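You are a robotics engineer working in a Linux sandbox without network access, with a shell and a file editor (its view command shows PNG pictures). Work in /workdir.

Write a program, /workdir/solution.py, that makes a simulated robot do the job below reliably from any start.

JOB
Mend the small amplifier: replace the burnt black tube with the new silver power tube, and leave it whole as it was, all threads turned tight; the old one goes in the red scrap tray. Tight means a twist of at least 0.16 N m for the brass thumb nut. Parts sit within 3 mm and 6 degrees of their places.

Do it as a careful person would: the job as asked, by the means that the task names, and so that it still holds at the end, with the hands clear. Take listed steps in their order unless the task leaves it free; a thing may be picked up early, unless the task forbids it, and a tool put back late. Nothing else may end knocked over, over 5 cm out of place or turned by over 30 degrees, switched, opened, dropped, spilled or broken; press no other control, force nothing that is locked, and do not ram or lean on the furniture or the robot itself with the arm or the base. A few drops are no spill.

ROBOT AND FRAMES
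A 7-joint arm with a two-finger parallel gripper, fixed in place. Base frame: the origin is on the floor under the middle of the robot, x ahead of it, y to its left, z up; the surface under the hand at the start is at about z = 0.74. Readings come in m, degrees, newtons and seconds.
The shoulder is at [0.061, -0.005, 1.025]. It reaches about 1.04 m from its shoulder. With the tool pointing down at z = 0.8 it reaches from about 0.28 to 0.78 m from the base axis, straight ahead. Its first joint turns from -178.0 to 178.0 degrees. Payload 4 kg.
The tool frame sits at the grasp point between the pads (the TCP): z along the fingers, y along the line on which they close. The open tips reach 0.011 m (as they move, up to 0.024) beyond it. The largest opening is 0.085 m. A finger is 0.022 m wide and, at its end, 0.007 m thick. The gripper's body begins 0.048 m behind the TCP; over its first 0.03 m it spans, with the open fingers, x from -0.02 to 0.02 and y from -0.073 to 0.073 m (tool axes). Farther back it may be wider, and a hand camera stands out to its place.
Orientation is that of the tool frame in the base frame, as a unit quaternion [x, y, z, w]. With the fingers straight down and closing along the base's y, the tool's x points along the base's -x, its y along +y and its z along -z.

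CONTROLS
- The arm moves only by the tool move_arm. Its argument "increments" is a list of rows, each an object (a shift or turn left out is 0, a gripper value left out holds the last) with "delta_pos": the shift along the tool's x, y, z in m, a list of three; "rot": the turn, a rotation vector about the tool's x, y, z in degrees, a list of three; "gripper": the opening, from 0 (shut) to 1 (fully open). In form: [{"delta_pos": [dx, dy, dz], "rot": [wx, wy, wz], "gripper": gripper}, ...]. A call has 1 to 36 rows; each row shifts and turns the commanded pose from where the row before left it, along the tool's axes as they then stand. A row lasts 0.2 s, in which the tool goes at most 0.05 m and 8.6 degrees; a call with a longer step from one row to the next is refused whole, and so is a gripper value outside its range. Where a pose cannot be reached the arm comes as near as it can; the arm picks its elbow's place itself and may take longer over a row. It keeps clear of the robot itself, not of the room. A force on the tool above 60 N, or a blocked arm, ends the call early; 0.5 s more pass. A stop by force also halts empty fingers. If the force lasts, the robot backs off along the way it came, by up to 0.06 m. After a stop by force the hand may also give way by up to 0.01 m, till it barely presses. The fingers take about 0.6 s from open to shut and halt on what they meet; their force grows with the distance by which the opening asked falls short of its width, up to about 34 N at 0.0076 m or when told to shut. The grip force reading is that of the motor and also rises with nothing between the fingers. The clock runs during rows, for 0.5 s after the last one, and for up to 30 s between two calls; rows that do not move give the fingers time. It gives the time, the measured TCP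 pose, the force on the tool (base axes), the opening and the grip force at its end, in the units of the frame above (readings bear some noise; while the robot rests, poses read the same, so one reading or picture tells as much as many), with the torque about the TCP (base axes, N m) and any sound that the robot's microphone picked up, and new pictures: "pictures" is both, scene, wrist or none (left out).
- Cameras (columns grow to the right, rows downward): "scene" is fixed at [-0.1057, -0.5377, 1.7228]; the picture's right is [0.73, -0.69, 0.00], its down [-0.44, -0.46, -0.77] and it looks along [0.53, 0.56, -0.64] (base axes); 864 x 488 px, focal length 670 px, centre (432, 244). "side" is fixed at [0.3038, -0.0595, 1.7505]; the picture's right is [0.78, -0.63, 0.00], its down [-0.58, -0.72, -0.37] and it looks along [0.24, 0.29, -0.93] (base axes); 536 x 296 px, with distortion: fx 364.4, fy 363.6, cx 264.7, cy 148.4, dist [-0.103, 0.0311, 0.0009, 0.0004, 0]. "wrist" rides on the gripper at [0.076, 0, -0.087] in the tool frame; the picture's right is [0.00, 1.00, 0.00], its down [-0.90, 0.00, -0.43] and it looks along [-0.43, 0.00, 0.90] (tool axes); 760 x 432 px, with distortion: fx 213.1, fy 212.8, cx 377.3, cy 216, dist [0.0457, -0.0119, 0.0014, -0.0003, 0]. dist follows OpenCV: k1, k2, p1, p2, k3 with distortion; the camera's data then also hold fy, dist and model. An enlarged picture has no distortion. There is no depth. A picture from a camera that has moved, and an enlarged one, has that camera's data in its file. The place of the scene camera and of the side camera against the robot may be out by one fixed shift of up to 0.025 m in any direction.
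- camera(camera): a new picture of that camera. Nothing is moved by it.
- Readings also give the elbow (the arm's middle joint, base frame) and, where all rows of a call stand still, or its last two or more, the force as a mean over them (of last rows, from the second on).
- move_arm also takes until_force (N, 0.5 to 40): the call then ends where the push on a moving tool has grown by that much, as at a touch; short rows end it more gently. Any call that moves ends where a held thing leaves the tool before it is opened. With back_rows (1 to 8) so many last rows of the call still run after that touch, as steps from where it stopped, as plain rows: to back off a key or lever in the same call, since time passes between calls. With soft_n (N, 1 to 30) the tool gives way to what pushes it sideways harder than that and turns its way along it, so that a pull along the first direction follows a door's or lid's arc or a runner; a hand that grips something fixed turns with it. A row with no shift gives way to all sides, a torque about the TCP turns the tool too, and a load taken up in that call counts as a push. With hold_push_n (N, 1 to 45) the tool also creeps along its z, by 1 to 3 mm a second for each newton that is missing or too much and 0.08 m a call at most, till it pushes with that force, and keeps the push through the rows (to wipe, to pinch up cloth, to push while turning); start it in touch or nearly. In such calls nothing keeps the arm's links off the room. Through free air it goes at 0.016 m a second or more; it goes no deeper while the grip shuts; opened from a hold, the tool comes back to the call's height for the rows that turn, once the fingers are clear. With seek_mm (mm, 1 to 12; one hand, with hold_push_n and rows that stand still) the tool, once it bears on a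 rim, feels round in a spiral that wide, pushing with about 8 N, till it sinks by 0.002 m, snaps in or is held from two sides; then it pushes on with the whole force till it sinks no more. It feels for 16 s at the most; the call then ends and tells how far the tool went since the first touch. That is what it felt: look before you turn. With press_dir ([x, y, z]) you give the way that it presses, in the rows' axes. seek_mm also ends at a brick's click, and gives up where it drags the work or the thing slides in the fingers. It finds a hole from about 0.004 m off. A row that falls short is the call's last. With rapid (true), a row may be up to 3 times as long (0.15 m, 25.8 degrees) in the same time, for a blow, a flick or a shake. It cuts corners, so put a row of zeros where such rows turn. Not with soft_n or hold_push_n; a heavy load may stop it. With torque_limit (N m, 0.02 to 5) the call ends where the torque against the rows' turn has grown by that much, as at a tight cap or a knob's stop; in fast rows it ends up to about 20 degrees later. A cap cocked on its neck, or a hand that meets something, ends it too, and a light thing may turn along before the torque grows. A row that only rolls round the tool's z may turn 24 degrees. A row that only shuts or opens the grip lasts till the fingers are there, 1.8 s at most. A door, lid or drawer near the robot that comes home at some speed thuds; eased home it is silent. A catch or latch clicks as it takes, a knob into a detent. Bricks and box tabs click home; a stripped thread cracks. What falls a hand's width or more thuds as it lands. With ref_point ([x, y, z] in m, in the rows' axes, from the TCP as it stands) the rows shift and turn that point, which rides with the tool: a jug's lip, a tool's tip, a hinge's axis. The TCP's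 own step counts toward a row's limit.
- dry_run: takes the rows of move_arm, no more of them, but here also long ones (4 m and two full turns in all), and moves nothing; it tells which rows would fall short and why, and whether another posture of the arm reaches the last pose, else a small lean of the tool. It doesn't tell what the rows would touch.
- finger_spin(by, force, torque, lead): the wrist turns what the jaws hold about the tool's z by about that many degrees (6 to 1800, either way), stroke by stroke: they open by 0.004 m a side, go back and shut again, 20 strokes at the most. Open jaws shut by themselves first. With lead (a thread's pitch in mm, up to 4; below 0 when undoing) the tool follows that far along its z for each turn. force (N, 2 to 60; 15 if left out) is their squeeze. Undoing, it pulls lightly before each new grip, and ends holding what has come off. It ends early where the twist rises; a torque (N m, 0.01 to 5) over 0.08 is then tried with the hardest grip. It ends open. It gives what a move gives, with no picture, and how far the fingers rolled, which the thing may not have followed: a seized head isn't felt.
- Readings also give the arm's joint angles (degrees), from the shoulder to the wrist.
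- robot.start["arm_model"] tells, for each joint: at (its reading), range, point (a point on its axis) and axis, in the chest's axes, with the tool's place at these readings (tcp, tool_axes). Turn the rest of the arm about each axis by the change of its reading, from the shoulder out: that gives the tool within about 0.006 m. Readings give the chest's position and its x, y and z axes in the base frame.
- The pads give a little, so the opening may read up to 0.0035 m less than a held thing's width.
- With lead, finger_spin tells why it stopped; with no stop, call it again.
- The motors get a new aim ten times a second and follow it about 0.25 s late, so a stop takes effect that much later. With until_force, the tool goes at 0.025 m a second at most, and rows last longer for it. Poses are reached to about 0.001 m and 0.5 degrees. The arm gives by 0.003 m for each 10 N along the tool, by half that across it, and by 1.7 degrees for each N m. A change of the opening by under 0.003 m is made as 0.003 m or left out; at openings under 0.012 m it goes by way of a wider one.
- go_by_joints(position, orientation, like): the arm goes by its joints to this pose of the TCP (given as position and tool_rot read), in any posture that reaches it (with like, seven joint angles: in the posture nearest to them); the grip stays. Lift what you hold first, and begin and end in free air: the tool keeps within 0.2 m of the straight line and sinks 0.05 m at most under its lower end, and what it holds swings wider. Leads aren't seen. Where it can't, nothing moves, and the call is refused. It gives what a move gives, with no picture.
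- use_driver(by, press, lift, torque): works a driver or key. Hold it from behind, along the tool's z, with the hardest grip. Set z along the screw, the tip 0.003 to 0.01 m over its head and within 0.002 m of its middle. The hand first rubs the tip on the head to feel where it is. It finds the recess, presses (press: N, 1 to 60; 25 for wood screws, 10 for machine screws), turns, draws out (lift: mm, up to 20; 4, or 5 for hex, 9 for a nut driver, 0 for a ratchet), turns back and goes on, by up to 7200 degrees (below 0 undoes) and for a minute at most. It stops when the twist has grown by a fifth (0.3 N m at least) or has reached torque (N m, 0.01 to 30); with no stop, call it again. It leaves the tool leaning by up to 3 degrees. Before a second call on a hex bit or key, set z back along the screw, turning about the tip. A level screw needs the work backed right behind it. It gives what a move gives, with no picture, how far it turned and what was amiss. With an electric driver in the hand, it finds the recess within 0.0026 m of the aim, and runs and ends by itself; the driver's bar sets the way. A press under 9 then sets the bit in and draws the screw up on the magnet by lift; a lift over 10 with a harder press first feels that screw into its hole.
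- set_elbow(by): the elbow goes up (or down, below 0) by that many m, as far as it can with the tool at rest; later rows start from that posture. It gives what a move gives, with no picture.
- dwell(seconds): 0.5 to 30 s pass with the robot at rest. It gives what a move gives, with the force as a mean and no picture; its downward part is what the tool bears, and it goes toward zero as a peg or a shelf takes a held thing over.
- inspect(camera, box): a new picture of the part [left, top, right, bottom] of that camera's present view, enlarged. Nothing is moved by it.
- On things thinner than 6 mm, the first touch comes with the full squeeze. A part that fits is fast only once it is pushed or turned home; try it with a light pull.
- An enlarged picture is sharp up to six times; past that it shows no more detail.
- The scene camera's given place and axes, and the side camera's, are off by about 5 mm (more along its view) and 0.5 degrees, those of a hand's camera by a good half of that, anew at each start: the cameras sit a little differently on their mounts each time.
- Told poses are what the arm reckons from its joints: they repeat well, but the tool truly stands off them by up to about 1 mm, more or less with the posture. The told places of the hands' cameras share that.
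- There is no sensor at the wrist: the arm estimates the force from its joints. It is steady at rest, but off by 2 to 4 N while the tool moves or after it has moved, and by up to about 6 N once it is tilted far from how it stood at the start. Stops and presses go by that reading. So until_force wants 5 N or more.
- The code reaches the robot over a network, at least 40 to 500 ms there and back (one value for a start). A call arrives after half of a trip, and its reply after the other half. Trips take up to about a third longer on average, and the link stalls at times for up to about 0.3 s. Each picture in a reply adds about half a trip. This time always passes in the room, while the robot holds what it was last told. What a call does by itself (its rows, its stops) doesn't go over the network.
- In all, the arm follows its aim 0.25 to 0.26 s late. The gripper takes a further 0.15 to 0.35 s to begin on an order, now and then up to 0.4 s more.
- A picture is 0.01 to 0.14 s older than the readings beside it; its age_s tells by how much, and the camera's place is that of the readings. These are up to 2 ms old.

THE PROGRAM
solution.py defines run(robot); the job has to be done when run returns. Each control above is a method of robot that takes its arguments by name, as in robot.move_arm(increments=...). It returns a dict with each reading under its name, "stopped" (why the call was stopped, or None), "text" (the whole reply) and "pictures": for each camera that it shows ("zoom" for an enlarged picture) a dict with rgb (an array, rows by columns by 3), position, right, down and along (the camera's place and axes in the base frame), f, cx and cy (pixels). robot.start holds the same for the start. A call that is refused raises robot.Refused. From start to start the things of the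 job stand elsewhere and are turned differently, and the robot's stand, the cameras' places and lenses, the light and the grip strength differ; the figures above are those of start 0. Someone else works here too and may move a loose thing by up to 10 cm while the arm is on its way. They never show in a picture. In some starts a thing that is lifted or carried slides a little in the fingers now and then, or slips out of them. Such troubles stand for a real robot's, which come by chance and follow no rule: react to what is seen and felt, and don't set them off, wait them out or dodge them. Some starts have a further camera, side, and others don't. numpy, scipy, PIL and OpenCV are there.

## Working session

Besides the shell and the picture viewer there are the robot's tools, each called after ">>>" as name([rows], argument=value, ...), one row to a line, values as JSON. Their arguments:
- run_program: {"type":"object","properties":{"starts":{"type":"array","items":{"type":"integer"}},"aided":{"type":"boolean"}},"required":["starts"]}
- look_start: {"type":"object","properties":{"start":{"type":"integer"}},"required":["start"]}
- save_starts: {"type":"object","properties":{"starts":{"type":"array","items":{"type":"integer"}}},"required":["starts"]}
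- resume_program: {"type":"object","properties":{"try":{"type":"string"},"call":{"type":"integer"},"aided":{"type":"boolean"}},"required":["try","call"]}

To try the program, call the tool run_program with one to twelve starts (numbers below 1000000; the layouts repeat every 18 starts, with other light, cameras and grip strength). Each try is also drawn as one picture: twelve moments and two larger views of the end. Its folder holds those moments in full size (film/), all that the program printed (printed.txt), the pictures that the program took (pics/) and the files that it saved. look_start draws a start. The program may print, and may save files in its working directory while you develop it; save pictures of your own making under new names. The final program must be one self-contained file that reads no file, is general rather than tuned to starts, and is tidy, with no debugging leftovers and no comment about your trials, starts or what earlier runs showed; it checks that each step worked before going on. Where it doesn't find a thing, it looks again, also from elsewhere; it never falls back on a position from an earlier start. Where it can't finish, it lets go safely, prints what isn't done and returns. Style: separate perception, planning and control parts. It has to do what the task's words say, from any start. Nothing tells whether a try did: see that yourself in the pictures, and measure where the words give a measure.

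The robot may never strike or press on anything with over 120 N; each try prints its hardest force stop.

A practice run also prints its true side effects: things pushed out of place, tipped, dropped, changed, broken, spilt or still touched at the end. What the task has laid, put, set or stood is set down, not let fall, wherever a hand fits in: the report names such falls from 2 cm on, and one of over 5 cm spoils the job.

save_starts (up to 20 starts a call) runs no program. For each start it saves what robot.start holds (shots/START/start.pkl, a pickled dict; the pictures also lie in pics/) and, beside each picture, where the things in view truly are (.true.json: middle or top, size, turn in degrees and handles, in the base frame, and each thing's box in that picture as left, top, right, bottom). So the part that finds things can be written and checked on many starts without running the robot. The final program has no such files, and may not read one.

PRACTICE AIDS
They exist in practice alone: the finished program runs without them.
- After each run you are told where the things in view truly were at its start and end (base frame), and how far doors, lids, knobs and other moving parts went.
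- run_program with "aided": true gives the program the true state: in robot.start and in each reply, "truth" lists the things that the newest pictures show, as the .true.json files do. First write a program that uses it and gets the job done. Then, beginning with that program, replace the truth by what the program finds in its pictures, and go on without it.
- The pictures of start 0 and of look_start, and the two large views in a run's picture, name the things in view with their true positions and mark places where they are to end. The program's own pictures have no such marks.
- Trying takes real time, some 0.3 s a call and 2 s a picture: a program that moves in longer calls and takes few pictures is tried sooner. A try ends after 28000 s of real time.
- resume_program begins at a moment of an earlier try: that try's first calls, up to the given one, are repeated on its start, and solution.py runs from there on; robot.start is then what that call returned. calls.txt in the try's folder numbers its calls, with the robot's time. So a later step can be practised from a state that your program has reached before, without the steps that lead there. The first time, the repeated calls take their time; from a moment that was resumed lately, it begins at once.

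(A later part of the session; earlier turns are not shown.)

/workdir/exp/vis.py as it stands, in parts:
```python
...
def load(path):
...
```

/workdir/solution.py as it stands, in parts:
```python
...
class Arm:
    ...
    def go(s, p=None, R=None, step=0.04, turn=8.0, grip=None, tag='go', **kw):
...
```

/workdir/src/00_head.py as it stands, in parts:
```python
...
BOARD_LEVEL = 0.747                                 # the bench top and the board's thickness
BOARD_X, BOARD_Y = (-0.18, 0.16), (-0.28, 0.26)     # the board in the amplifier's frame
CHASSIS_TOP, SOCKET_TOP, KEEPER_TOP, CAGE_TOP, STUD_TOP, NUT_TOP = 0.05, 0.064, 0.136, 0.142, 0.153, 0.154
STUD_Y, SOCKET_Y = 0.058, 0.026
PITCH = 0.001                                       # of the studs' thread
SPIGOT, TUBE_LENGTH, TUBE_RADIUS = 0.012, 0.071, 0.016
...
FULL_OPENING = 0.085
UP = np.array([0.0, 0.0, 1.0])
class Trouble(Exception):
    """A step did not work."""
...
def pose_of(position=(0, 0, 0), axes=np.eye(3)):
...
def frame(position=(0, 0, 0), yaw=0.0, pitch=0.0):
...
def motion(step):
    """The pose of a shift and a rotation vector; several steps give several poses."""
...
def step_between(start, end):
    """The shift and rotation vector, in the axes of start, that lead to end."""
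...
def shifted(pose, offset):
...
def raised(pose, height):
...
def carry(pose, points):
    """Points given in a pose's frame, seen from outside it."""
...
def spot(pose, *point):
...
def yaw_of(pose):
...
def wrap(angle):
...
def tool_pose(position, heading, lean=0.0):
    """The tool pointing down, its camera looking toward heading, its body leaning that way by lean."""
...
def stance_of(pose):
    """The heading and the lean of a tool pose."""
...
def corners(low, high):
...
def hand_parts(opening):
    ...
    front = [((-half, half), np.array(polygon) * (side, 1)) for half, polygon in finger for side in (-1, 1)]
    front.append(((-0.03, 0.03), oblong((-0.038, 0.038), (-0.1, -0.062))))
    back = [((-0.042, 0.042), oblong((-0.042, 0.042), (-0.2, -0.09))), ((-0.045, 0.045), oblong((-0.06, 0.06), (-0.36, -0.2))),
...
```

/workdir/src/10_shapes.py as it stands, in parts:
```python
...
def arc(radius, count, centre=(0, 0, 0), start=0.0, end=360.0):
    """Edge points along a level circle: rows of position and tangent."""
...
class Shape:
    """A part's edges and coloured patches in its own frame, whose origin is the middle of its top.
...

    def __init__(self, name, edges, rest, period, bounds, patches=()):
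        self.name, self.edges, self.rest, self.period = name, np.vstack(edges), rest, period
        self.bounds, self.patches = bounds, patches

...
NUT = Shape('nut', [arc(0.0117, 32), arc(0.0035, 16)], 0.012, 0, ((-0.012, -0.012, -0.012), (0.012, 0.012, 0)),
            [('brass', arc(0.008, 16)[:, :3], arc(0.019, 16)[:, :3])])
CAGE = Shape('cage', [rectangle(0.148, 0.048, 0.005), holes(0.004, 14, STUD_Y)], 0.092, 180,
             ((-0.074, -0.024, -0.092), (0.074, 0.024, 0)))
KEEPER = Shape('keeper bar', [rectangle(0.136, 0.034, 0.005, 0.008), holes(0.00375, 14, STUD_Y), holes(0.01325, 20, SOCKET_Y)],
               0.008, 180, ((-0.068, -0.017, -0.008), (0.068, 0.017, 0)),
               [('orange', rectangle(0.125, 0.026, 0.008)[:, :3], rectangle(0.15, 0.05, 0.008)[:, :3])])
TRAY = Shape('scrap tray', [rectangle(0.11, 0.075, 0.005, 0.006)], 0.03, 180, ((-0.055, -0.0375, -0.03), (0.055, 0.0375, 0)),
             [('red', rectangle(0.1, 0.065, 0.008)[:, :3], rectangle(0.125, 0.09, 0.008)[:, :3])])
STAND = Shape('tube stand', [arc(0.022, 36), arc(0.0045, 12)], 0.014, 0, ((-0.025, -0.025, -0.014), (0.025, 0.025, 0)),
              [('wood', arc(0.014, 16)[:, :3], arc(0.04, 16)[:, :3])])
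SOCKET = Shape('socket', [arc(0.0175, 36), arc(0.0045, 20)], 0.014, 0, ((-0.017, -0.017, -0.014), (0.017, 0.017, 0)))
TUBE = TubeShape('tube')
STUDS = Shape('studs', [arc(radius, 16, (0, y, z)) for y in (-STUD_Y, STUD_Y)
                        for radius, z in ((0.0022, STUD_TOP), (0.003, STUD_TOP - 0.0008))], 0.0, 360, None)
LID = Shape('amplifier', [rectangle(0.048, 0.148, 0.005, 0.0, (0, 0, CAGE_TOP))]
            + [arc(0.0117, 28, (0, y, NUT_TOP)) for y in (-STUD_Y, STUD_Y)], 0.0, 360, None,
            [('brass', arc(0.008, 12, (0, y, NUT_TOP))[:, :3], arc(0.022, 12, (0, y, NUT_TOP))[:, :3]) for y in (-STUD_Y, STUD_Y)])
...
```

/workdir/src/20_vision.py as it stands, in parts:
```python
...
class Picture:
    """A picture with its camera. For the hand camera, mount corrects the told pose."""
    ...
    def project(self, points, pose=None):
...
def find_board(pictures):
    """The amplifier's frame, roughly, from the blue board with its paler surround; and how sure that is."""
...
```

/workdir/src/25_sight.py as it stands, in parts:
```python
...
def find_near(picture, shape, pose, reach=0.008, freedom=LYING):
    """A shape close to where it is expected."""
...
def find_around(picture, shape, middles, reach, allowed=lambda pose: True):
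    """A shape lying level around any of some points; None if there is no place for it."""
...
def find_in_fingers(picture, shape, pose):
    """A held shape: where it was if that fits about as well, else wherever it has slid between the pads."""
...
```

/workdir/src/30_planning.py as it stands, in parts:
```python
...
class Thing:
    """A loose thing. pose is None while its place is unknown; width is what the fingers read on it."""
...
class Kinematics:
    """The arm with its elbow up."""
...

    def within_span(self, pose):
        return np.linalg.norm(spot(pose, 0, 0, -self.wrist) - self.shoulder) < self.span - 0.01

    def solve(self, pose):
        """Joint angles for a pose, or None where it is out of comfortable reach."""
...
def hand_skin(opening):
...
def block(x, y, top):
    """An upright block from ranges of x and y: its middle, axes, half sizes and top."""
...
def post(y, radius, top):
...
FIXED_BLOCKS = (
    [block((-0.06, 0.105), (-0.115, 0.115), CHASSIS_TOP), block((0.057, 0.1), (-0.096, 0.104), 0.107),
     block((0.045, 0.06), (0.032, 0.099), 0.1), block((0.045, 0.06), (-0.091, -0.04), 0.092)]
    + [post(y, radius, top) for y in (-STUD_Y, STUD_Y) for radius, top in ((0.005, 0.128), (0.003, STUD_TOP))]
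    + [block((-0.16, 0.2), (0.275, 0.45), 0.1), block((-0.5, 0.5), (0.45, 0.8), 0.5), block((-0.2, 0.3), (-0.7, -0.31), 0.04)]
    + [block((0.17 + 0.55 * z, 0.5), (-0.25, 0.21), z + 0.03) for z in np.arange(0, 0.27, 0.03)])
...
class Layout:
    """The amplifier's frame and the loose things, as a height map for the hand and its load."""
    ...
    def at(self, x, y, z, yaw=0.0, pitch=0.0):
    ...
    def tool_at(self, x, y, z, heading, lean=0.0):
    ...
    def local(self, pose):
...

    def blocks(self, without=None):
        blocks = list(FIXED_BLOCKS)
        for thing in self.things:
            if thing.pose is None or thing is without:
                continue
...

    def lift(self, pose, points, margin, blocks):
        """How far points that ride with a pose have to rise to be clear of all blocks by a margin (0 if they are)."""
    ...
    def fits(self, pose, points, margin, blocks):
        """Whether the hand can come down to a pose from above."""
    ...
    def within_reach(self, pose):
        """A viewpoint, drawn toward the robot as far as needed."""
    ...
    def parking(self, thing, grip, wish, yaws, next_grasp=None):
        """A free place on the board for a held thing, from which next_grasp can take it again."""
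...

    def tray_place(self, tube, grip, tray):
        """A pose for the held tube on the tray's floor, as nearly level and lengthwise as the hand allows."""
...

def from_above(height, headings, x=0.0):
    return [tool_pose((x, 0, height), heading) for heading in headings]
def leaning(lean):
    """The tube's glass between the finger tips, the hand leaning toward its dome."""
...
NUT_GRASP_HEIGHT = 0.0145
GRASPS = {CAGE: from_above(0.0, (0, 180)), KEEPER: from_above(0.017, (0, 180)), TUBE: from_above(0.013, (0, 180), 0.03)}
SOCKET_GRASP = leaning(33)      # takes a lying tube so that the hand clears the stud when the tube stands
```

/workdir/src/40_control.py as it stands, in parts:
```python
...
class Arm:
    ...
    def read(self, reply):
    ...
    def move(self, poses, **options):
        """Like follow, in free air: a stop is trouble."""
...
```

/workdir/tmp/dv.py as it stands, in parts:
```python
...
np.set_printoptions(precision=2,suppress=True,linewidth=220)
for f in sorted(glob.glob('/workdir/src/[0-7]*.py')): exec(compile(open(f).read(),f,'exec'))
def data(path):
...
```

View /workdir/tmp/a.png

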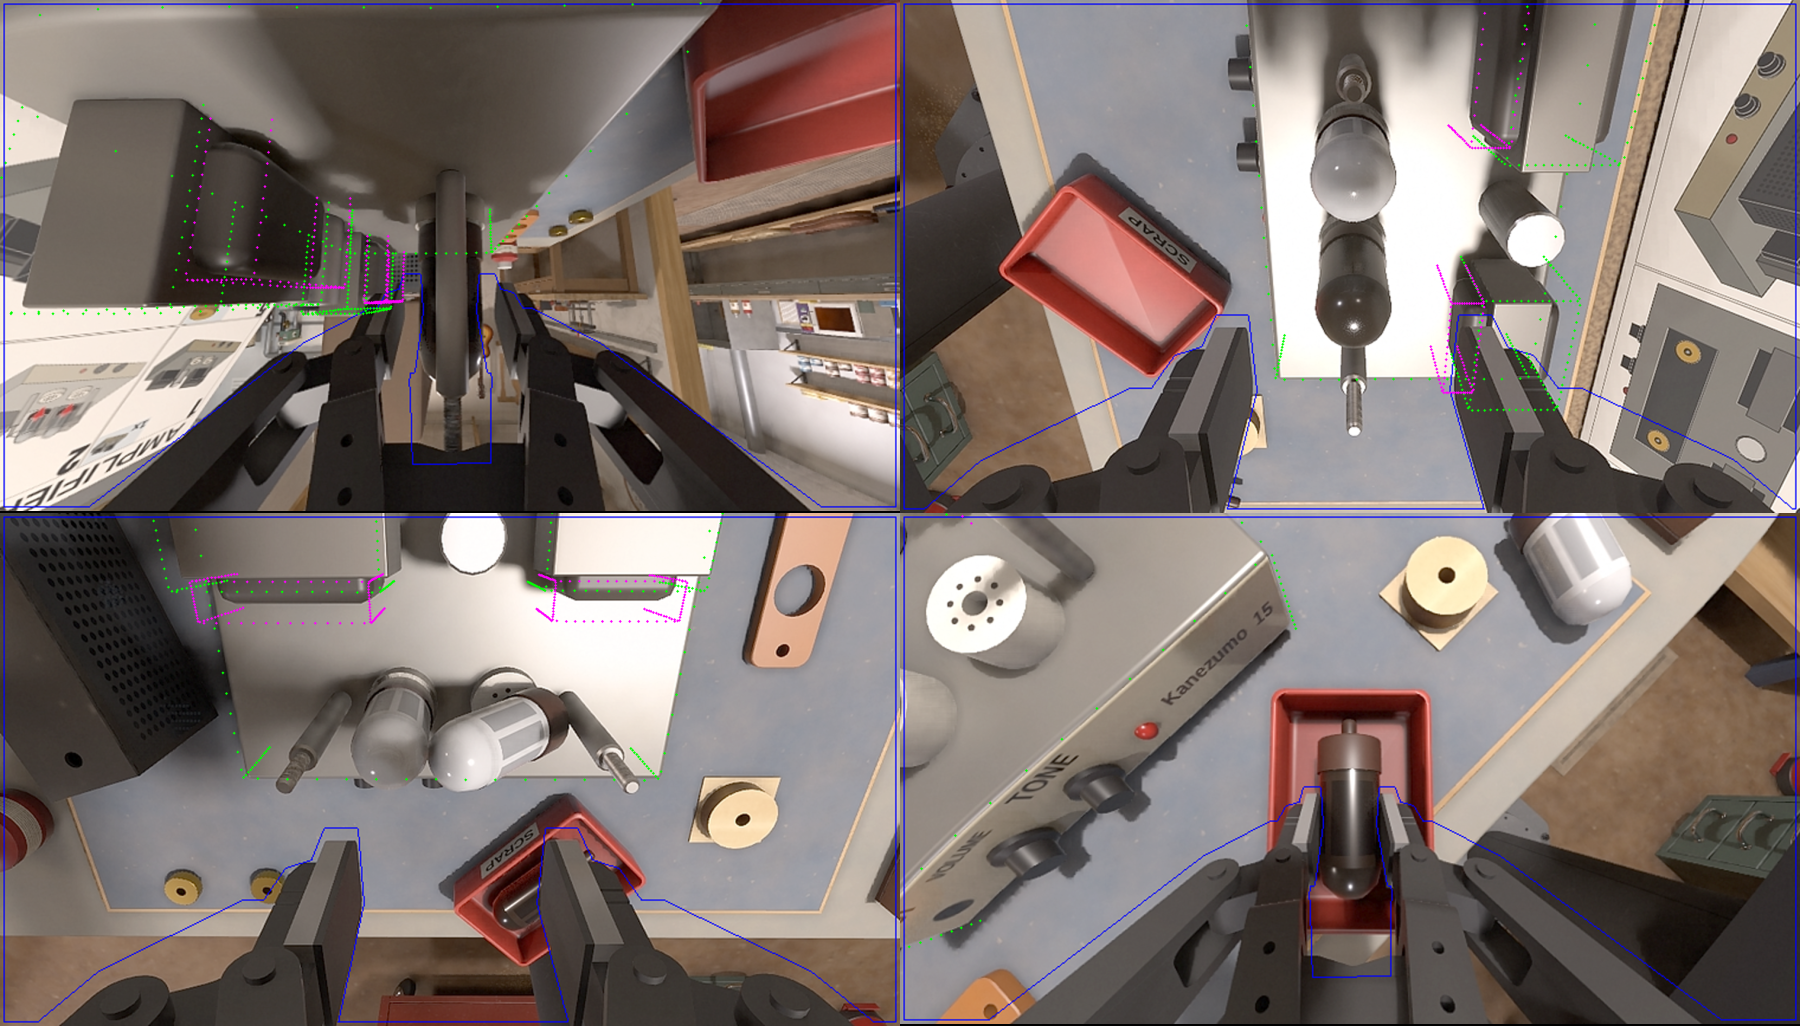

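```bash
cd /workdir; python3 - <<'E'
s=open('src/00_head.py').read()
s=s.replace("(-0.1, -0.062)","(-0.1, -0.057)")
open('src/00_head.py','w').write(s)
s=open('src/10_shapes.py').read()
a=s.index("STUDS = Shape"); b=s.index("LID = Shape")
s=s[:a]+"STUD = Shape('stud', [arc(0.0022, 20), arc(0.003, 20, (0, 0, -0.0008))], 0.0, 0, None)\n"+s[b:]
open('src/10_shapes.py','w').write(s)
s=open('src/30_planning.py').read()
a=s.index("    [block((-0.06, 0.105)"); b=s.index("    + [post(y, radius")
s=s[:a]+'''    [block((-0.06, 0.105), (-0.115, 0.115), CHASSIS_TOP),
     block((0.058, 0.1), (-0.014, 0.102), 0.107), block((0.05, 0.06), (0.035, 0.095), 0.098),
     block((0.058, 0.1), (-0.094, -0.036), 0.097), block((0.05, 0.06), (-0.087, -0.043), 0.09)]
'''+s[b:]
a=s.index("    def tray_place"); b=s.index("def from_above")
s=s[:a]+'''    def socket_place(self, tube, grip, side, opening):
        """A tube's pose in a socket, turned so that the leaning hand has room and is well within reach."""
        blocks, best = self.blocks(without=tube), []
        for swing in range(-25, 26, 5):
            pose = self.at(0, side * SOCKET_Y, SOCKET_TOP, swing - 90 * side, -90)
            tool = pose @ np.linalg.inv(grip)
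            margin = next((m for m in (0.005, 0.003, 0.001) if self.fits(tool, hand_skin(opening), m, blocks)), None)
            if margin and self.kinematics.within_span(raised(tool, 0.11)):
                best.append((abs(swing) - 4000 * margin + 1000 * max(0.05 - self.kinematics.slack(tool), 0), swing, pose))
        return min(best)[2] if best else None

    def tray_place(self, tube, grip, tray):
        """A pose for the held tube on the tray's floor, as nearly level and lengthwise as the hand allows."""
        blocks, walls = self.blocks(without=tray), self.blocks(only=tray)
        hand = hand_skin(round(tube.width + 0.005, 3))
        options = itertools.product((0, 180), range(-32, 33, 8), range(-24, 17, 8), (0, -0.005, 0.005), (0, -0.006, 0.006))
        options = sorted(options, key=lambda o: abs(o[1]) + 1.5 * abs(o[2] + 4) + 1000 * (abs(o[3]) + abs(o[4])))
        for margin in (0.008, 0.003):
            for end, swing, tilt, along, across in options:
                pose = tray.pose @ frame((along, across, 0), end + swing, tilt) @ frame(((SPIGOT - TUBE_LENGTH) / 2, 0, 0))
                pose = raised(pose, tray.pose[2, 3] - 0.026 - carry(pose, tube.skin)[:, 2].min())
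                tool = pose @ np.linalg.inv(grip)
                if (self.kinematics.within_span(tool) and not self.lift(pose, tube.skin, margin / 2, walls)
                        and not self.lift(tool, hand, margin / 8, walls) and self.fits(tool, hand, margin, blocks)):
                    return pose
        raise Trouble('the hand does not fit into the scrap tray')

    def in_view(self, eye, point, thing):
        """Whether nothing that is known hides a point."""
        ray = np.linspace(point + 0.004 * UP, eye, 80)
        return not self.lift(np.eye(4), ray, 0.0, self.blocks(without=thing))


'''+s[b:]
s=s.replace('''    def blocks(self, without=None):
        blocks = list(FIXED_BLOCKS)
        for thing in self.things:
            if thing.pose is None''','''    def blocks(self, without=None, only=None):
        blocks = [] if only else list(FIXED_BLOCKS)
        for thing in [only] if only else self.things:
            if thing.pose is None''')
s=s.replace('''    def within_span(self, pose):
        return np.linalg.norm(spot(pose, 0, 0, -self.wrist) - self.shoulder) < self.span - 0.01
''','''    def slack(self, pose):
        """How much farther the wrist could be from the shoulder."""
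        return self.span - np.linalg.norm(spot(pose, 0, 0, -self.wrist) - self.shoulder)

    def within_span(self, pose):
        return self.slack(pose) > 0.01
''')
s=s.replace("SOCKET_GRASP = leaning(33) ","SOCKET_GRASP = leaning(35) ")
s=s.replace("GRASPS = {CAGE:","GRASPS = {NUT: from_above(NUT_GRASP_HEIGHT, (-180, -90, 90, -135, 135, -45, 45, 0)),\n          CAGE:")
open('src/30_planning.py','w').write(s)
E
cat > src/50_job.py <<'E'

# ======================================================================================
# The job
# ======================================================================================

HOVER = 0.04            # over a grasp, with the finger tips above the thing
STROKE = 220.0          # one turn of the wrist on a nut
TIGHT = 0.27            # N m asked for, with room for the wrist's rough reading
ATTEMPTS = 4
OVERVIEWS = [(-0.04, -0.01, 0.31, -180), (-0.08, -0.17, 0.24, -180), (-0.08, 0.15, 0.24, -180), (-0.12, -0.05, 0.27, -90), (-0.12, 0.05, 0.27, -270)]
NUT_VIEWS = [(0.27, -180, 0), (0.2, -180, 0), (0.2, -270, 0), (0.245, -270, -40), (0.245, -90, -40), (0.27, -90, 0), (0.2, -90, 0)]
PROBES = [(0, 0), (0, 0), (1, 0), (-1, 0), (0, 1), (0, -1), (1, 1), (-1, -1), (1, -1), (-1, 1), (2, 0), (-2, 0)]


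class Job:
    def __init__(self, robot):
        self.robot, self.arm = robot, Arm(robot)
        self.camera, self.layout = Camera(robot, self.arm), Layout(Kinematics(robot.start))
        self.nuts = {1: Thing('left nut', NUT, 0.0235), -1: Thing('right nut', NUT, 0.0235)}
        self.tubes = {1: Thing('left tube', TUBE, 0.029), -1: Thing('right tube', TUBE, 0.029)}
        self.cage, self.keeper = Thing('cage', CAGE, 0.048), Thing('keeper bar', KEEPER, 0.0335)
        self.new_tube, self.tray, self.stand = Thing('silver tube', TUBE, 0.029), Thing('scrap tray', TRAY), Thing('stand', STAND)
        self.layout.things = [*self.nuts.values(), *self.tubes.values(), self.cage, self.keeper, self.new_tube, self.tray, self.stand]
        self.mounted = set()        # the things that sit in their places on the amplifier
        self.held = self.grip = None
        self.burnt_side = None
        self.strokes = {}           # how many strokes each nut took to come off

    # ---- moving about ----

    def travel(self, target, opening=None):
        """Take the hand and its load over everything to a target."""
        points = [hand_skin(round(width, 3)) for width in (self.arm.opening, opening) if width is not None]
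        if self.held:
            points.append(carry(self.grip, self.held.skin))
        path = self.layout.path(self.arm.aim, target, np.vstack(points), self.layout.blocks())
        self.arm.move(path[:1] + ([] if opening is None else [opening]) + path[1:], pace=0.022 if self.held else 0.035)
        if np.linalg.norm(self.arm.pose[:3, 3] - target[:3, 3]) > 0.005:
            self.arm.aim = self.arm.pose
            raise Trouble('the arm fell short of its goal')

    def view_from(self, x, y, z, heading, lean=0.0, opening=None):
        self.travel(self.layout.within_reach(self.layout.tool_at(x, y, z, heading, lean)), opening)

    # ---- finding things ----

    def find_amplifier(self):
        """Look down from near the robot, first where the first pictures suggest, until the nuts show."""
        pictures = [Picture(data, opening=self.arm.opening if name == 'wrist' else None) for name, data in self.robot.start['pictures'].items()]
        guess = find_board(pictures)[0]
        first = np.clip(np.degrees(np.arctan2(guess[1, 3], guess[0, 3])), -50, 50)
        for bearing in (first, first / 3, -45, 0, 35):
            lookout = frame(yaw=bearing) @ tool_pose((0.43, 0, BOARD_LEVEL + 0.37), -180, 20)
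            self.arm.go_by_joints(lookout, self.layout.kinematics.solve(lookout))
            board = find_board([self.camera.wide()])[0]
            picture = self.camera.of(LID, board, 0.1)
            pose, score = find_around(picture, LID, [board[:3, 3]], 0.09, lambda pose: pose[:3, 0] @ pose[:3, 3] > 0)
            if score > 0.7:
                self.layout.amplifier = pose
                self.enter_parts()
                return
        raise Trouble('the amplifier was not found')

    def seat(self, thing):
        """The pose of a part in its place on the amplifier."""
        for side in (1, -1):
            if thing is self.nuts[side]:
                return self.layout.at(0, side * STUD_Y, NUT_TOP)
            if thing is self.tubes[side]:
                return self.layout.at(0, side * SOCKET_Y, SOCKET_TOP, -90 * side, -90)
        return self.layout.at(0, 0, CAGE_TOP if thing is self.cage else KEEPER_TOP, -90)

    def enter_parts(self):
        self.mounted = {*self.nuts.values(), *self.tubes.values(), self.cage, self.keeper}
        for thing in self.mounted:
            thing.pose = self.seat(thing)

    def calibrate(self):
        """See the nuts from all sides, which tells both the amplifier's place and the camera's."""
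        sightings = []
        for height, heading, lean in NUT_VIEWS:
            self.view_from(0, 0, height, heading, lean)
            picture = self.camera.of(LID, self.layout.amplifier, 0.004)
            lid, _ = find_near(picture, LID, self.layout.amplifier, 0.01, (0.01, 0.01, 0.005, 0, 0, 5))
            for side in (1, -1):
                place = (0, side * STUD_Y, NUT_TOP)
                nut, score = find_near(picture, NUT, lid @ frame(place), 0.002, (0.003, 0.003, 0.003, 0, 0, 0))
                if score > SURE:
                    sightings.append((picture, place, picture.project(nut[:3, 3])))
            if len(sightings) >= 2:
                self.camera.mount, self.layout.amplifier, miss = calibrate(sightings, raised(lid, BOARD_LEVEL - lid[2, 3]))
        if len(sightings) < 8 or miss > 0.001:
            raise Trouble('the nuts were not seen well enough')
        self.enter_parts()

    def pick_out(self, picture, thing, spots, reach):
        """Look for a loose thing around some spots (x, y) of a picture and note where it is."""
        def allowed(pose):
            return self.layout.in_view(picture.pose[:3, 3], spot(pose, *np.mean(thing.shape.bounds, axis=0)[:2], 0), thing)

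        middles = [spot(self.layout.amplifier, x, y, thing.shape.rest) for x, y in spots]
        pose, score = find_around(picture, thing.shape, middles, reach, allowed)
        thing.pose = pose if score > thing.shape.sure else None
        return thing.pose is not None

    def search(self, things):
        """Look over the whole board, from further places as long as a thing is missing."""
        tiles = list(itertools.product((-0.11, 0.08), (-0.22, -0.01, 0.2)))
        for view in OVERVIEWS:
            self.view_from(*view, opening=None if self.held else FULL_OPENING)
            picture = self.camera.close(carry(self.layout.amplifier, corners((BOARD_X[0], BOARD_Y[0], 0), (BOARD_X[1], BOARD_Y[1], 0))))
            things = [thing for thing in things if not self.pick_out(picture, thing, tiles, 0.11)]
            if not things:
                return
        if things != [self.stand]:
            raise Trouble(f'the {things[0].name} was not found')

    def confirm(self, thing):
        """Look again at a thing below the hand. True if it is still where it was thought to be."""
        before = thing.pose
        pose, score = find_near(self.camera.of(thing.shape, before, 0.015), thing.shape, before)
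        if score > thing.shape.sure:
            thing.pose = pose
            return np.linalg.norm(pose[:3, 3] - before[:3, 3]) < 0.005
        self.mounted.discard(thing)
        thing.pose = None
        return False

    def find_stud(self, side):
        """The tip of a stud, as seen from where the hand is; its reckoned place if it does not show."""
        expected = self.layout.at(0, side * STUD_Y, STUD_TOP)
        pose, score = find_near(self.camera.of(STUD, expected), STUD, expected, 0.003, (0.002, 0.002, 0.0002, 0, 0, 0))
        return pose[:3, 3] if score > SURE else expected[:3, 3]

    def check_studs(self, heading):
        """Measure the studs past the held part, and set the amplifier's frame by them."""
        ahead = frame(yaw=heading)[:3, 0]
        self.view_from(-0.075, 0.055 * ahead[1], STUD_TOP + 0.02 - self.held.shape.bounds[0][2] + 0.02, heading)
        left, right = self.find_stud(1), self.find_stud(-1)
        if abs(np.linalg.norm(left - right) - 2 * STUD_Y) < 0.001:
            middle = np.r_[(left + right)[:2] / 2, self.layout.amplifier[2, 3]]
            self.layout.amplifier = frame(middle, np.degrees(np.arctan2(*(left - right)[1::-1])) - 90)

    def find_burnt_tube(self):
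        for x, heading in ((-0.08, -90), (-0.08, -270), (-0.12, -180)):
            self.view_from(x, 0.06 * frame(yaw=heading)[1, 0], 0.2, heading, opening=FULL_OPENING)
            picture = self.camera.close(np.vstack([carry(tube.pose, tube.skin) for tube in self.tubes.values()]))
            brightness = {side: glass_brightness(picture, tube.pose) for side, tube in self.tubes.items()}
            side = min(brightness, key=brightness.get)
            if brightness[-side] + 5 > 2 * (brightness[side] + 5):
                self.burnt_side, self.tubes[side].name = side, 'black tube'
                return
        raise Trouble('neither tube looks burnt')

    # ---- taking and setting down ----

    def reach_for(self, thing, grasps):
        """Hover over a thing, following it if it has been moved. Gives the grasp, or None if none has room."""
        for _ in range(ATTEMPTS + 1):
            if thing.pose is None:
                self.search([thing])
            grasp, opening = self.layout.grasp(thing, grasps)
            if grasp is None:
                return None
            self.travel(raised(thing.pose @ grasp, HOVER), opening)
            self.arm.raise_elbow()
            if self.confirm(thing):
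                return grasp
        raise Trouble(f'the {thing.name} does not stay in one place')

    def close_on(self, thing, grasp, height=HOVER):
        """Come down from a height over a grasp and shut the fingers."""
        target = thing.pose @ grasp
        self.arm.correct(raised(target, height - 0.006))
        self.arm.correct(raised(target, height - 0.008))
        if self.arm.feel(0.008 - height, 9, 0.005):
            raise Trouble(f'the fingers met something over the {thing.name}')
        self.arm.correct(target)
        error = step_between(target, self.arm.pose) * (1, 0, 1, 0, 1, 0)
        self.arm.set_opening(0.0)
        if abs(self.arm.opening - thing.width) > 0.003:
            self.arm.set_opening(thing.width + 0.012)
            raise Trouble(f'the fingers did not close on the {thing.name}')
        self.grip = np.linalg.inv(grasp @ motion(error))
        if not thing.shape.period:
            self.grip = self.grip @ frame(yaw=stance_of(grasp)[0])

    def hold(self, thing):
        self.held, thing.pose = thing, None
        self.mounted.discard(thing)

    def take(self, thing, grasps=None):
        """Pick up a loose thing. False if the hand has no room for any of the grasps."""
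        if self.held is thing:
            return True
        grasp = self.reach_for(thing, grasps or GRASPS[thing.shape])
        if grasp is None:
            if grasps:
                return False
            raise Trouble(f'the hand has no room around the {thing.name}')
        self.close_on(thing, grasp)
        way = STUD_TOP - KEEPER_TOP + 0.004 - thing.shape.bounds[0][2] if thing in self.mounted else 0.01
        self.hold(thing)
        if self.arm.feel(way, 18, 0.005):
            raise Trouble(f'the {thing.name} did not come free')
        self.check_grip()
        return True

    def check_grip(self):
        """Measure how the held thing sits in the fingers, and give its pose."""
        thing, expected = self.held, self.arm.pose @ self.grip
        if abs(self.arm.opening - thing.width) > 0.004:
            raise Trouble(f'the {thing.name} is not in the fingers')
        pose, score = find_in_fingers(self.camera.of(thing.shape, expected, 0.014), thing.shape, expected)
        if score > thing.shape.sure_held:
            self.grip = np.linalg.inv(self.arm.pose) @ pose
        return self.arm.pose @ self.grip

    def tool_for(self, pose):
        return pose @ np.linalg.inv(self.grip)

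    def let_go(self, spare=0.014):
        thing = self.held
        thing.pose = self.arm.pose @ self.grip
        self.arm.set_opening(thing.width + spare)
        self.held = None

    def set_down(self, pose, spare=0.014, height=0.02):
        """Lower the held thing to a pose until it bears there, and let go."""
        thing = self.held
        self.travel(raised(self.tool_for(pose), height))
        self.check_grip()
        self.arm.correct(raised(self.tool_for(pose), height - 0.003))
        self.arm.feel(0.009 - height, 8, 0.005) or self.arm.feel(-0.014, 5.5)
        if abs(self.arm.opening - thing.width) > 0.004 or (self.arm.pose @ self.grip)[2, 3] > pose[2, 3] + 0.005:
            raise Trouble(f'the {thing.name} did not come to rest in its place')
        self.let_go(spare)
        thing.pose = pose

    def park(self, wish, yaws=(0, 90, -90, 180), next_grasp=None):
        self.set_down(self.layout.parking(self.held, self.grip, wish, yaws, next_grasp))

    def engage(self, pose, entry, marks):
        """Bring the held part's holes or spigot (marks) over their mates and a little way in.

        pose is where the part will sit, entry how far above that it first meets its mate.
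        """
        for along, across in PROBES:
            self.check_grip()
            target = raised(shifted(pose, 0.0011 * (across * self.arm.pose[:3, 1] + along * np.cross(self.arm.pose[:3, 1], UP))), entry + 0.0015)
            self.arm.home_in(self.tool_for(target), carry(self.grip, marks))
            stopped = self.arm.feel(-0.0055, 6, 0.001)
            sunk = (carry(target, marks) - carry(self.check_grip(), marks))[:, 2].min()
            if sunk > (0.0042 if stopped else 0.0032):
                return
            self.arm.move([raised(self.arm.aim, 0.009)], pace=0.004)
        raise Trouble(f'the {self.held.name} did not go into its place')

    # ---- the steps ----

    def over_stud(self, stud, rise, heading):
        """The tool on a nut that stands by rise above its seat; heading counts from the wrist's middle."""
        height = self.layout.amplifier[2, 3] + NUT_TOP + NUT_GRASP_HEIGHT + rise
        return tool_pose((*stud[:2], height), self.layout.kinematics.bearing(stud) - 180 + heading)

    def stroke(self, nut, stud, rise, way):
        """Open, wind the wrist back, grip and turn the nut: way is 1 to undo it, -1 to do it up."""
        start = wrap(stance_of(self.arm.aim)[0] - stance_of(self.over_stud(stud, rise, 0))[0])
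        back = [self.over_stud(stud, rise, heading) for heading in np.linspace(start, -way * STROKE / 2, 11)[1:]]
        turn = [self.over_stud(stud, rise + way * PITCH * share * STROKE / 360, way * STROKE * (share - 0.5)) for share in np.linspace(0.1, 1, 10)]
        self.arm.move([nut.width + 0.01, *back[0 if abs(start + way * STROKE / 2) > 5 else -1:], 0.0, *turn], turn=23.5)
        if abs(self.arm.opening - nut.width) > 0.003:
            raise Trouble(f'the fingers lost the {nut.name}')
        return rise + way * PITCH * STROKE / 360

    def come_to_nut(self, nut, stud, rise, heading):
        target = self.over_stud(stud, rise, heading)
        self.travel(raised(target, 0.025), nut.width + 0.012)
        self.arm.correct(raised(target, 0.018))
        if self.arm.feel(-0.018, 9, 0.005):
            raise Trouble(f'the fingers met something over the {nut.name}')
        self.arm.correct(target)

    def unscrew(self, side):
        nut = self.nuts[side]
        stud, rise = self.seat(nut)[:3, 3], nut.pose[2, 3] - self.seat(nut)[2, 3]
        self.come_to_nut(nut, stud, rise, -STROKE / 2)
        while rise < STUD_TOP - CAGE_TOP:
            rise = self.stroke(nut, stud, rise, 1)
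            nut.pose = raised(self.seat(nut), rise)
            self.strokes[side] = round(rise / PITCH * 360 / STROKE)
            if rise > 0.0052:
                gripping = self.arm.aim
                if not self.arm.feel(0.008, 7, 0.001):
                    self.grip = np.linalg.inv(tool_pose((0, 0, NUT_GRASP_HEIGHT), 0))
                    self.hold(nut)
                    return
                self.arm.move([gripping])
        raise Trouble(f'the {nut.name} does not come off')

    def remove_nut(self, side):
        nut = self.nuts[side]
        if nut in self.mounted:
            self.unscrew(side)
        self.take(nut)
        self.check_grip()
        self.park((-0.085 - 0.025 * side, 0.04), (-180, -90, 90))

    def remove_cage(self):
        self.take(self.cage)
        self.park((-0.13, 0.17), (-90, 0, 180, 90))

    def remove_keeper(self):
        self.take(self.keeper)
        self.park((0.0, 0.19), (180, 0, -90, 90))

    def pull_tube(self, tube):
        opening = round(tube.width + 0.012, 3)
        pose = self.layout.socket_place(tube, np.linalg.inv(SOCKET_GRASP), self.burnt_side, opening)
        if pose is None:
            raise Trouble('the hand has no room at the socket')
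        tube.pose = pose
        self.travel(raised(pose @ SOCKET_GRASP, 0.075), opening)
        self.arm.raise_elbow()
        self.close_on(tube, SOCKET_GRASP, 0.075)
        if self.arm.feel(SPIGOT + 0.012, 35, 0.002):
            self.arm.set_opening(opening)
            raise Trouble('the black tube did not come out')
        self.hold(tube)

    def scrap_tube(self):
        tube = self.tubes[self.burnt_side]
        if tube in self.mounted:
            self.pull_tube(tube)
        self.take(tube)
        for _ in range(ATTEMPTS):
            if self.tray.pose is None:
                self.search([self.tray])
            self.check_grip()
            self.travel(raised(self.tool_for(self.layout.tray_place(tube, self.grip, self.tray)), 0.075))
            if self.confirm(self.tray):
                self.check_grip()
                self.set_down(self.layout.tray_place(tube, self.grip, self.tray), 0.005, 0.035)
                return
        raise Trouble('the scrap tray does not stay in one place')

    def take_new_tube(self):
        """Take the silver tube with a leaning hand, after laying it elsewhere if there is no room for that."""
        tube = self.new_tube
        for _ in range(ATTEMPTS):
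            if self.take(tube, [SOCKET_GRASP]):
                if self.layout.socket_place(tube, self.grip, self.burnt_side, round(tube.width + 0.008, 3)) is not None:
                    return
            self.take(tube)
            self.park((-0.11, -0.12), (180, -135, 135, -90, 90), SOCKET_GRASP)
        raise Trouble('the silver tube cannot be taken so that it goes in')

    def fit_tube(self):
        tube, side = self.new_tube, self.burnt_side
        self.take_new_tube()
        pose = self.layout.socket_place(tube, self.grip, side, round(tube.width + 0.008, 3))
        self.travel(raised(self.tool_for(pose), 0.11))
        self.arm.raise_elbow()
        for height, lower in ((0.11, 0.06), (0.06, 0.02)):
            socket = frame(pose[:3, 3])
            socket, score = find_near(self.camera.of(SOCKET, socket), SOCKET, socket, 0.003, (0.002, 0.002, 0.0002, 0, 0, 0))
            self.check_grip()
            self.arm.correct(raised(self.tool_for(pose), height))
            if self.arm.feel(lower - height, 8, 0.005):
                raise Trouble('the silver tube met something over its socket')
        self.engage(pose, SPIGOT, np.array([(-SPIGOT, 0, 0)]))
        self.arm.feel(-0.022, 27, 0.001)
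        if self.check_grip()[2, 3] > pose[2, 3] + 0.0015:
            raise Trouble('the silver tube did not go home')
        self.arm.move([raised(self.arm.aim, 0.001)])
        self.let_go(0.009)
        tube.pose = pose
        self.mounted.add(tube)

    def refit(self, thing):
        """Put the keeper bar or the cage back over the studs."""
        self.take(thing)
        turn = min((0, 180), key=lambda turn: abs(wrap(yaw_of(self.seat(thing)) + turn - stance_of(self.tool_for(self.seat(thing)))[0])))
        heading = wrap(stance_of(self.tool_for(self.seat(thing)))[0] - yaw_of(self.layout.amplifier))
        self.check_studs(heading)
        pose = self.seat(thing)
        clear = STUD_TOP - self.layout.local(pose)[2, 3] - thing.shape.bounds[0][2] + 0.008
        entry = STUD_TOP - self.layout.local(pose)[2, 3] + (0.008 if thing is self.keeper else 0.002)
        self.travel(raised(self.tool_for(pose), clear + 0.008))
        self.check_grip()
        self.arm.correct(raised(self.tool_for(pose), clear))
        if self.arm.feel(entry + 0.007 - clear, 8, 0.005):
            raise Trouble(f'the {thing.name} met something on its way down')
        self.engage(pose, entry, np.array([(x, 0, 0) for x in (-STUD_Y, STUD_Y)]))
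        self.arm.feel(-entry - 0.002, 9, 0.002)
        if np.abs(carry(self.check_grip(), thing.skin) - carry(pose, thing.skin))[:, 2].max() > 0.003:
            raise Trouble(f'the {thing.name} did not come down to its seat')
        self.let_go()
        thing.pose = pose
        self.mounted.add(thing)

    def start_nut(self, side):
        """Set a nut on its stud and give it its first stroke."""
        nut = self.nuts[side]
        self.take(nut)
        entry, stud = STUD_TOP - CAGE_TOP, self.seat(nut)[:3, 3]
        pose = frame(stud, stance_of(self.over_stud(stud, 0, STROKE / 2))[0])
        self.travel(raised(self.tool_for(pose), entry + 0.025))
        stud = self.find_stud(side)
        pose[:2, 3] = stud[:2]
        self.arm.move([raised(self.tool_for(pose), entry + 0.008)], pace=0.01)
        self.engage(pose, entry, np.array([(0, 0, -0.012)]))
        self.arm.feel(-0.005, 5, 0.001)
        gripping, axis = self.arm.aim, frame(stud)
        self.arm.move([axis @ frame((0, 0, -PITCH * angle / 360), -angle) @ np.linalg.inv(axis) @ gripping for angle in np.linspace(0, STROKE, 30)[1:]])
        self.let_go(0.01)
        nut.pose = raised(pose, PITCH * (self.strokes[side] - 1.5) * STROKE / 360)
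        self.mounted.add(nut)

    def fasten_nut(self, side):
        nut = self.nuts[side]
        if nut not in self.mounted:
            self.start_nut(side)
            stud, rise = nut.pose[:3, 3], nut.pose[2, 3] - self.seat(nut)[2, 3]
            for _ in range(self.strokes[side] - 2):
                rise = self.stroke(nut, stud, rise, -1)
                nut.pose[2, 3] = self.seat(nut)[2, 3] + rise
            self.arm.move([nut.width + 0.01] + [self.over_stud(stud, rise, heading) for heading in np.linspace(-STROKE / 2, 0, 6)], turn=23.5)
        else:
            self.come_to_nut(nut, nut.pose[:3, 3], nut.pose[2, 3] - self.seat(nut)[2, 3], 0)
        if not any(self.arm.spin_tight(TIGHT) for _ in range(2)):
            raise Trouble(f'the {nut.name} does not get tight')
        self.arm.move([nut.width + 0.012, raised(self.arm.aim, 0.025)])
        nut.pose = self.seat(nut)

    def withdraw(self):
        self.view_from(-0.1, 0, 0.3, -180, opening=FULL_OPENING)

    # ---- the whole ----

    def recover(self):
        """Note a thing that has left the fingers."""
        self.arm.read(self.robot.dwell(seconds=1.0))
        self.arm.aim = self.arm.pose
        if self.held and abs(self.arm.opening - self.held.width) > 0.004:
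            self.held = None

    def steps(self):
        return [('find the amplifier', self.find_amplifier),
                ('measure the amplifier', self.calibrate),
                ('find the tray and the new tube', lambda: self.search([self.tray, self.stand, self.new_tube])),
                ('take off the left nut', lambda: self.remove_nut(1)),
                ('take off the right nut', lambda: self.remove_nut(-1)),
                ('take off the cage', self.remove_cage),
                ('take off the keeper bar', self.remove_keeper),
                ('tell the burnt tube', self.find_burnt_tube),
                ('put the black tube in the scrap tray', self.scrap_tube),
                ('fit the silver tube', self.fit_tube),
                ('put back the keeper bar', lambda: self.refit(self.keeper)),
                ('put back the cage', lambda: self.refit(self.cage)),
                ('tighten the right nut', lambda: self.fasten_nut(-1)),
                ('tighten the left nut', lambda: self.fasten_nut(1)),
                ('withdraw', self.withdraw)]

    def attempt(self, title, step):
        for _ in range(ATTEMPTS):
            try:
                step()
                return True
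            except (Trouble, self.robot.Refused) as trouble:
                print(f'{title}: {trouble}')
                self.recover()
        return False

    def run(self, first=0):
        steps = self.steps()
        for index, (title, step) in list(enumerate(steps))[first:]:
            if not self.attempt(title, step):
                print('Not done: ' + '; '.join(title for title, _ in steps[index:]))
                return
        print('The amplifier is mended.')


def run(robot):
    Job(robot).run()
E
python3 - <<'E'
s=open('/workdir/src/10_shapes.py').read()
s=s.replace('''    def __init__(self, name, edges, rest, period, bounds, patches=()):
''','''    sure, sure_held = 0.6, 0.4

    def __init__(self, name, edges, rest, period, bounds, patches=()):
''')
open('/workdir/src/10_shapes.py','w').write(s)
E
cat > src/90_dev.py <<'E'


# ---------------- development only ----------------
import pickle, time, base64, zlib, traceback
np.set_printoptions(precision=1, suppress=True, linewidth=250)
DEV = dict(stop_after=99, state=None, truth=True)
#CONFIG
LOG = dict(events=[], calls=0, pics=0, job=None, truth=[], clock=0)
SHAPES = {s.name: s for s in (NUT, CAGE, KEEPER, TRAY, STAND, SOCKET, TUBE, STUD, LID)}

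def _loc(p):
    L = LOG['job'].layout
    q = L.local(p) if L.amplifier is not None else p
    return q
def _fmt(p):
    q = _loc(p); return f"{q[:3, 3] * 1000} yaw {yaw_of(q):.1f} el {np.degrees(np.arcsin(np.clip(q[2, 0], -1, 1))):.1f}"

class Spy:
    def __init__(s, r): s.r = r; s.start = r.start; s.Refused = r.Refused
    def __getattr__(s, name):
        def call(**kw):
            LOG['calls'] += 1
            rep = getattr(s.r, name)(**kw)
            LOG['clock'] = rep.get('clock', LOG['clock'])
            if 'truth' in rep and name in ('inspect', 'camera'): LOG['truth'] = rep['truth']
            if name in ('inspect', 'camera'):
                for d in rep['pictures'].values(): d['n'] = LOG['calls']
            else:
                p = pose_of(rep['position'], Rotation.from_quat(rep['tool_rot']).as_matrix()); q = _loc(p); h, l = stance_of(q)
                o = {k: v for k, v in kw.items() if k in ('until_force', 'torque', 'by')}
                print(f"  [{LOG['calls']}] {name[:9]} {len(kw.get('increments', []))} {o or ''} t={rep['clock']:.0f} p={q[:3, 3] * 1000} h={h:.1f} l={l:.1f} w={rep['gripper_width'] * 1000:.1f} F={np.array(rep['force'])} Tz={rep['wrist_torque'][2]} j={np.array(rep['joint angles']).astype(int)}",
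                      ('STOP ' + str(rep['stopped'])[:110]) if rep['stopped'] else '', ('HEARD ' + str(rep['heard'])) if rep.get('heard') else '')
                if name == 'finger_spin': print('      ', rep['text'].split('\n')[0][:300], [l[:200] for l in rep['text'].split('\n') if 'roll' in l])
            return rep
        return call

_pinit = Picture.__init__
def _init(self, data, mount=np.eye(4), opening=None):
    _pinit(self, data, mount, opening); self.n = data.get('n', 0); self.mount = mount; self.opening = opening
Picture.__init__ = _init
TN = {'nut': 'nut', 'cage': 'cage', 'keeper bar': 'keeper', 'tube': 'tube', 'scrap tray': 'scrap tray', 'amplifier': 'cage'}
def _truth(shape, pose):
    c = spot(pose, *np.mean(shape.bounds, axis=0)) if shape.bounds else spot(pose, 0, 0, 0.096)
    T = [t for t in LOG['truth'] if shape.name in TN and TN[shape.name] in t['name'] and 'centre' in t and not (shape.name == 'tube' and 'cage' in t['name'])]
    if not T: return ''
    t = min(T, key=lambda t: np.linalg.norm(t['centre'] - c))
    return f" TRUE d={_loc(frame(c))[:3, 3] * 1000 - _loc(frame(t['centre']))[:3, 3] * 1000} yaw {t['yaw']} tilt {t.get('tilt')}"
def _wrap(name):
    f = globals()[name]
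    def g(picture, shape, *a, **k):
        t0 = time.process_time(); pose, score = f(picture, shape, *a, **k)
        extra = f" moved {step_between(a[0], pose) * [1e3, 1e3, 1e3, 1, 1, 1]}" if name != 'find_around' else ''
        print(f"    <{picture.n}> {name} {shape.name} s={score:.2f} " + ('' if pose is None else _fmt(pose) + extra + _truth(shape, pose)) + f" cpu {time.process_time() - t0:.1f}")
        LOG['events'].append(dict(f=name, n=picture.n, shape=shape.name, args=[x for x in a if not callable(x)], pose=pose, score=score, mount=picture.mount, opening=picture.opening,
                                  truth=LOG['truth'], amp=LOG['job'].layout.amplifier, tool=LOG['job'].arm.pose, step=LOG.get('step')))
        return pose, score
    globals()[name] = g
for _n in ('find_near', 'find_around', 'find_in_fingers'): _wrap(_n)
_cal = calibrate
def calibrate(s, a):
    m, A, miss = _cal(s, a); print('    calib', len(s), step_between(np.eye(4), m) * [1e3, 1e3, 1e3, 10, 10, 10], A[:3, 3] * 1000, round(yaw_of(A), 2), 'miss', round(miss * 1000, 2)); return m, A, miss
_gb = glass_brightness
def glass_brightness(p, t):
    b = _gb(p, t); print('    brightness', b); return b

def _state(j):
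    T = j.layout.things
    return dict(mount=j.camera.mount, amp=j.layout.amplifier, things=[(t.name, t.pose) for t in T], mounted=[T.index(t) for t in j.mounted], aim=j.arm.aim,
                plain={k: v for k, v in vars(j).items() if k in ('burnt_side', 'strokes', 'grip')}, held=T.index(j.held) if j.held else None)
def _restore(j, s):
    T = j.layout.things; j.camera.mount, j.layout.amplifier = s['mount'], s['amp']; vars(j).update(s['plain']); j.arm.aim = s['aim']
    for t, (n, p) in zip(T, s['things']): t.name, t.pose = n, p
    j.mounted = {T[i] for i in s['mounted']}; j.held = None if s['held'] is None else T[s['held']]

def run(robot):
    spy = Spy(robot); first = 0; st = DEV['state'] and pickle.loads(zlib.decompress(base64.b64decode(DEV['state'])))
    if st:
        spy.start = dict(st['start']); spy.start.update(robot.dwell(seconds=0.5)); spy.start['pictures'] = {'wrist': robot.camera(camera='wrist')['pictures']['wrist']}
        LOG['calls'] = st['calls'] + 2; first = st['index']
    job = LOG['job'] = Job(spy); states = []; summary = []
    if st: _restore(job, st)
    keep = {k: spy.start[k] for k in ('arm_model', 'chest position', 'chest axes')}
    try:
        for index, (title, step) in list(enumerate(job.steps()))[first:]:
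            if index > DEV['stop_after']: break
            print(f"== {index} {title} (after call {LOG['calls']})"); LOG['step'] = index
            states.append(dict(_state(job), index=index, calls=LOG['calls'], start=keep))
            def counted(step=step):
                try: step()
                except Trouble as t: summary.append(f"{index}:{str(t)[:70]}"); raise
            if not job.attempt(title, counted): summary.append('GAVE UP'); break
        else: summary.append('FINISHED')
        states.append(dict(_state(job), index=index, calls=LOG['calls'], start=keep))
    except Exception:
        traceback.print_exc(file=__import__('sys').stdout); summary.append('CRASH')
    finally:
        pickle.dump(dict(events=LOG['events'], states=states), open('log.pkl', 'wb'))
    print('\n' * 40 + ' ' * 3000); print('SUMMARY', summary, 't', LOG['clock'], 'calls', LOG['calls'], 'burnt', job.burnt_side)
E
cat > build.py <<'E'
import sys,glob,pickle,zlib,base64
src=''.join(open(f).read() for f in sorted(glob.glob('/workdir/src/[0-7]*.py')))
if len(sys.argv)>1:
    dev=open('/workdir/src/90_dev.py').read(); cfg=''
    for a in sys.argv[2:]:
        k,v=a.split('=',1)
        if k=='resume':
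            run,i=v.split(':'); st=[s for s in pickle.load(open(glob.glob(f'/workdir/runs/{run}/**/log.pkl',recursive=True)[0],'rb'))['states'] if s['index']==int(i)][0]
            cfg+=f"DEV['state']={base64.b64encode(zlib.compress(pickle.dumps(st)))!r}\n"; print('resume call',st['calls'])
        elif k=='extra': dev+=open(v).read()
        else: cfg+=f"DEV['{k}']={v}\n"
    src+=dev.replace('#CONFIG',cfg)
compile(src,'solution.py','exec'); open('/workdir/solution.py','w').write(src); print(len(src.split('\n')),'lines')
E
cat > tmp/t4.py <<'E'
exec(open('/workdir/tmp/dv.py').read())
def layout(s):
    S=pickle.load(open(f'shots/{s}/start.pkl','rb'))
    T=json.load(open(f'shots/{s}/pics/000_scene.true.json'))['things']; g=lambda n:[t for t in T if t['name']==n][0]
    L=Layout(Kinematics(S)); cg=g('tube cage'); L.amplifier=frame([*cg['centre'][:2],.747],cg['yaw']+90)
    def th(n,sh,w,p): t=Thing(n,sh,w); t.pose=p; L.things.append(t); return t
    tray=th('tray',TRAY,None,frame([*g('scrap')['top'][:2],.777],g('scrap')['yaw']))
    new=th('new',TUBE,.029,frame(g('silver power tube')['centre'],g('silver power tube')['yaw'])@frame((-.0295,0,0)))
    return L,th,tray,new
def loc(L,p): q=L.local(p); return f"({q[0,3]*1000:.0f},{q[1,3]*1000:.0f},{yaw_of(q):.0f})"
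for s in range(18):
    L,th,tray,new=layout(s); t0=time.time(); out=f'{s} '
    tubes=[th('t',TUBE,.029,L.at(0,sg*SOCKET_Y,SOCKET_TOP,-90*sg,-90)) for sg in (1,-1)]
    for sh,w,wish,yaws in ((NUT,.0235,(-.11,.04),(-180,-90,90)),(NUT,.0235,(-.06,.04),(-180,-90,90)),(CAGE,.048,(-.13,.17),(-90,0,180,90)),(KEEPER,.0335,(0,.19),(180,0,-90,90))):
        t=th('x',sh,w,None); g=GRASPS[sh][0] if sh is not NUT else tool_pose((0,0,.0145),0); t.pose=L.parking(t,np.linalg.inv(g),wish,yaws); out+=loc(L,t.pose)
    for sg,t in zip((1,-1),tubes):
        p=L.socket_place(t,np.linalg.inv(SOCKET_GRASP),sg,.041); out+=' none' if p is None else f" {wrap(stance_of(L.local(p@SOCKET_GRASP))[0]+90*sg):.0f}"
    try:
        p=L.tray_place(tubes[0],np.linalg.inv(SOCKET_GRASP),tray); d=np.linalg.inv(tray.pose)@p; out+=f" tray yaw {yaw_of(d):.0f} tilt {np.degrees(np.arcsin(d[2,0])):.0f} "
    except Trouble as e: out+='NOTRAY '
    g,o=L.grasp(new,GRASPS[TUBE]); out+=f"lean pick {L.grasp(new,[SOCKET_GRASP])[1]} vert {o} "
    if o: out+=loc(L,L.parking(new,np.linalg.inv(g),(-.11,-.12),(180,-135,135,-90,90),SOCKET_GRASP))
    print(out,round(time.time()-t0,1))
E
python3 tmp/t4.py; python3 build.py dev
```

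```text
1491 linesTraceback (most recent call last):
  File "/workdir/tmp/t4.py", line 15, in <module>
    t=th('x',sh,w,None); g=GRASPS[sh][0] if sh is not NUT else tool_pose((0,0,.0145),0); t.pose=L.parking(t,np.linalg.inv(g),wish,yaws); out+=loc(L,t.pose)
                                                                                                ~~~~~~~~~^^^^^^^^^^^^^^^^^^^^^^^^^^^^^^
  File "/workdir/src/30_planning.py", line 190, in parking
    raise Trouble(f'there is no room on the board for the {thing.name}')
Trouble: there is no room on the board for the x
```

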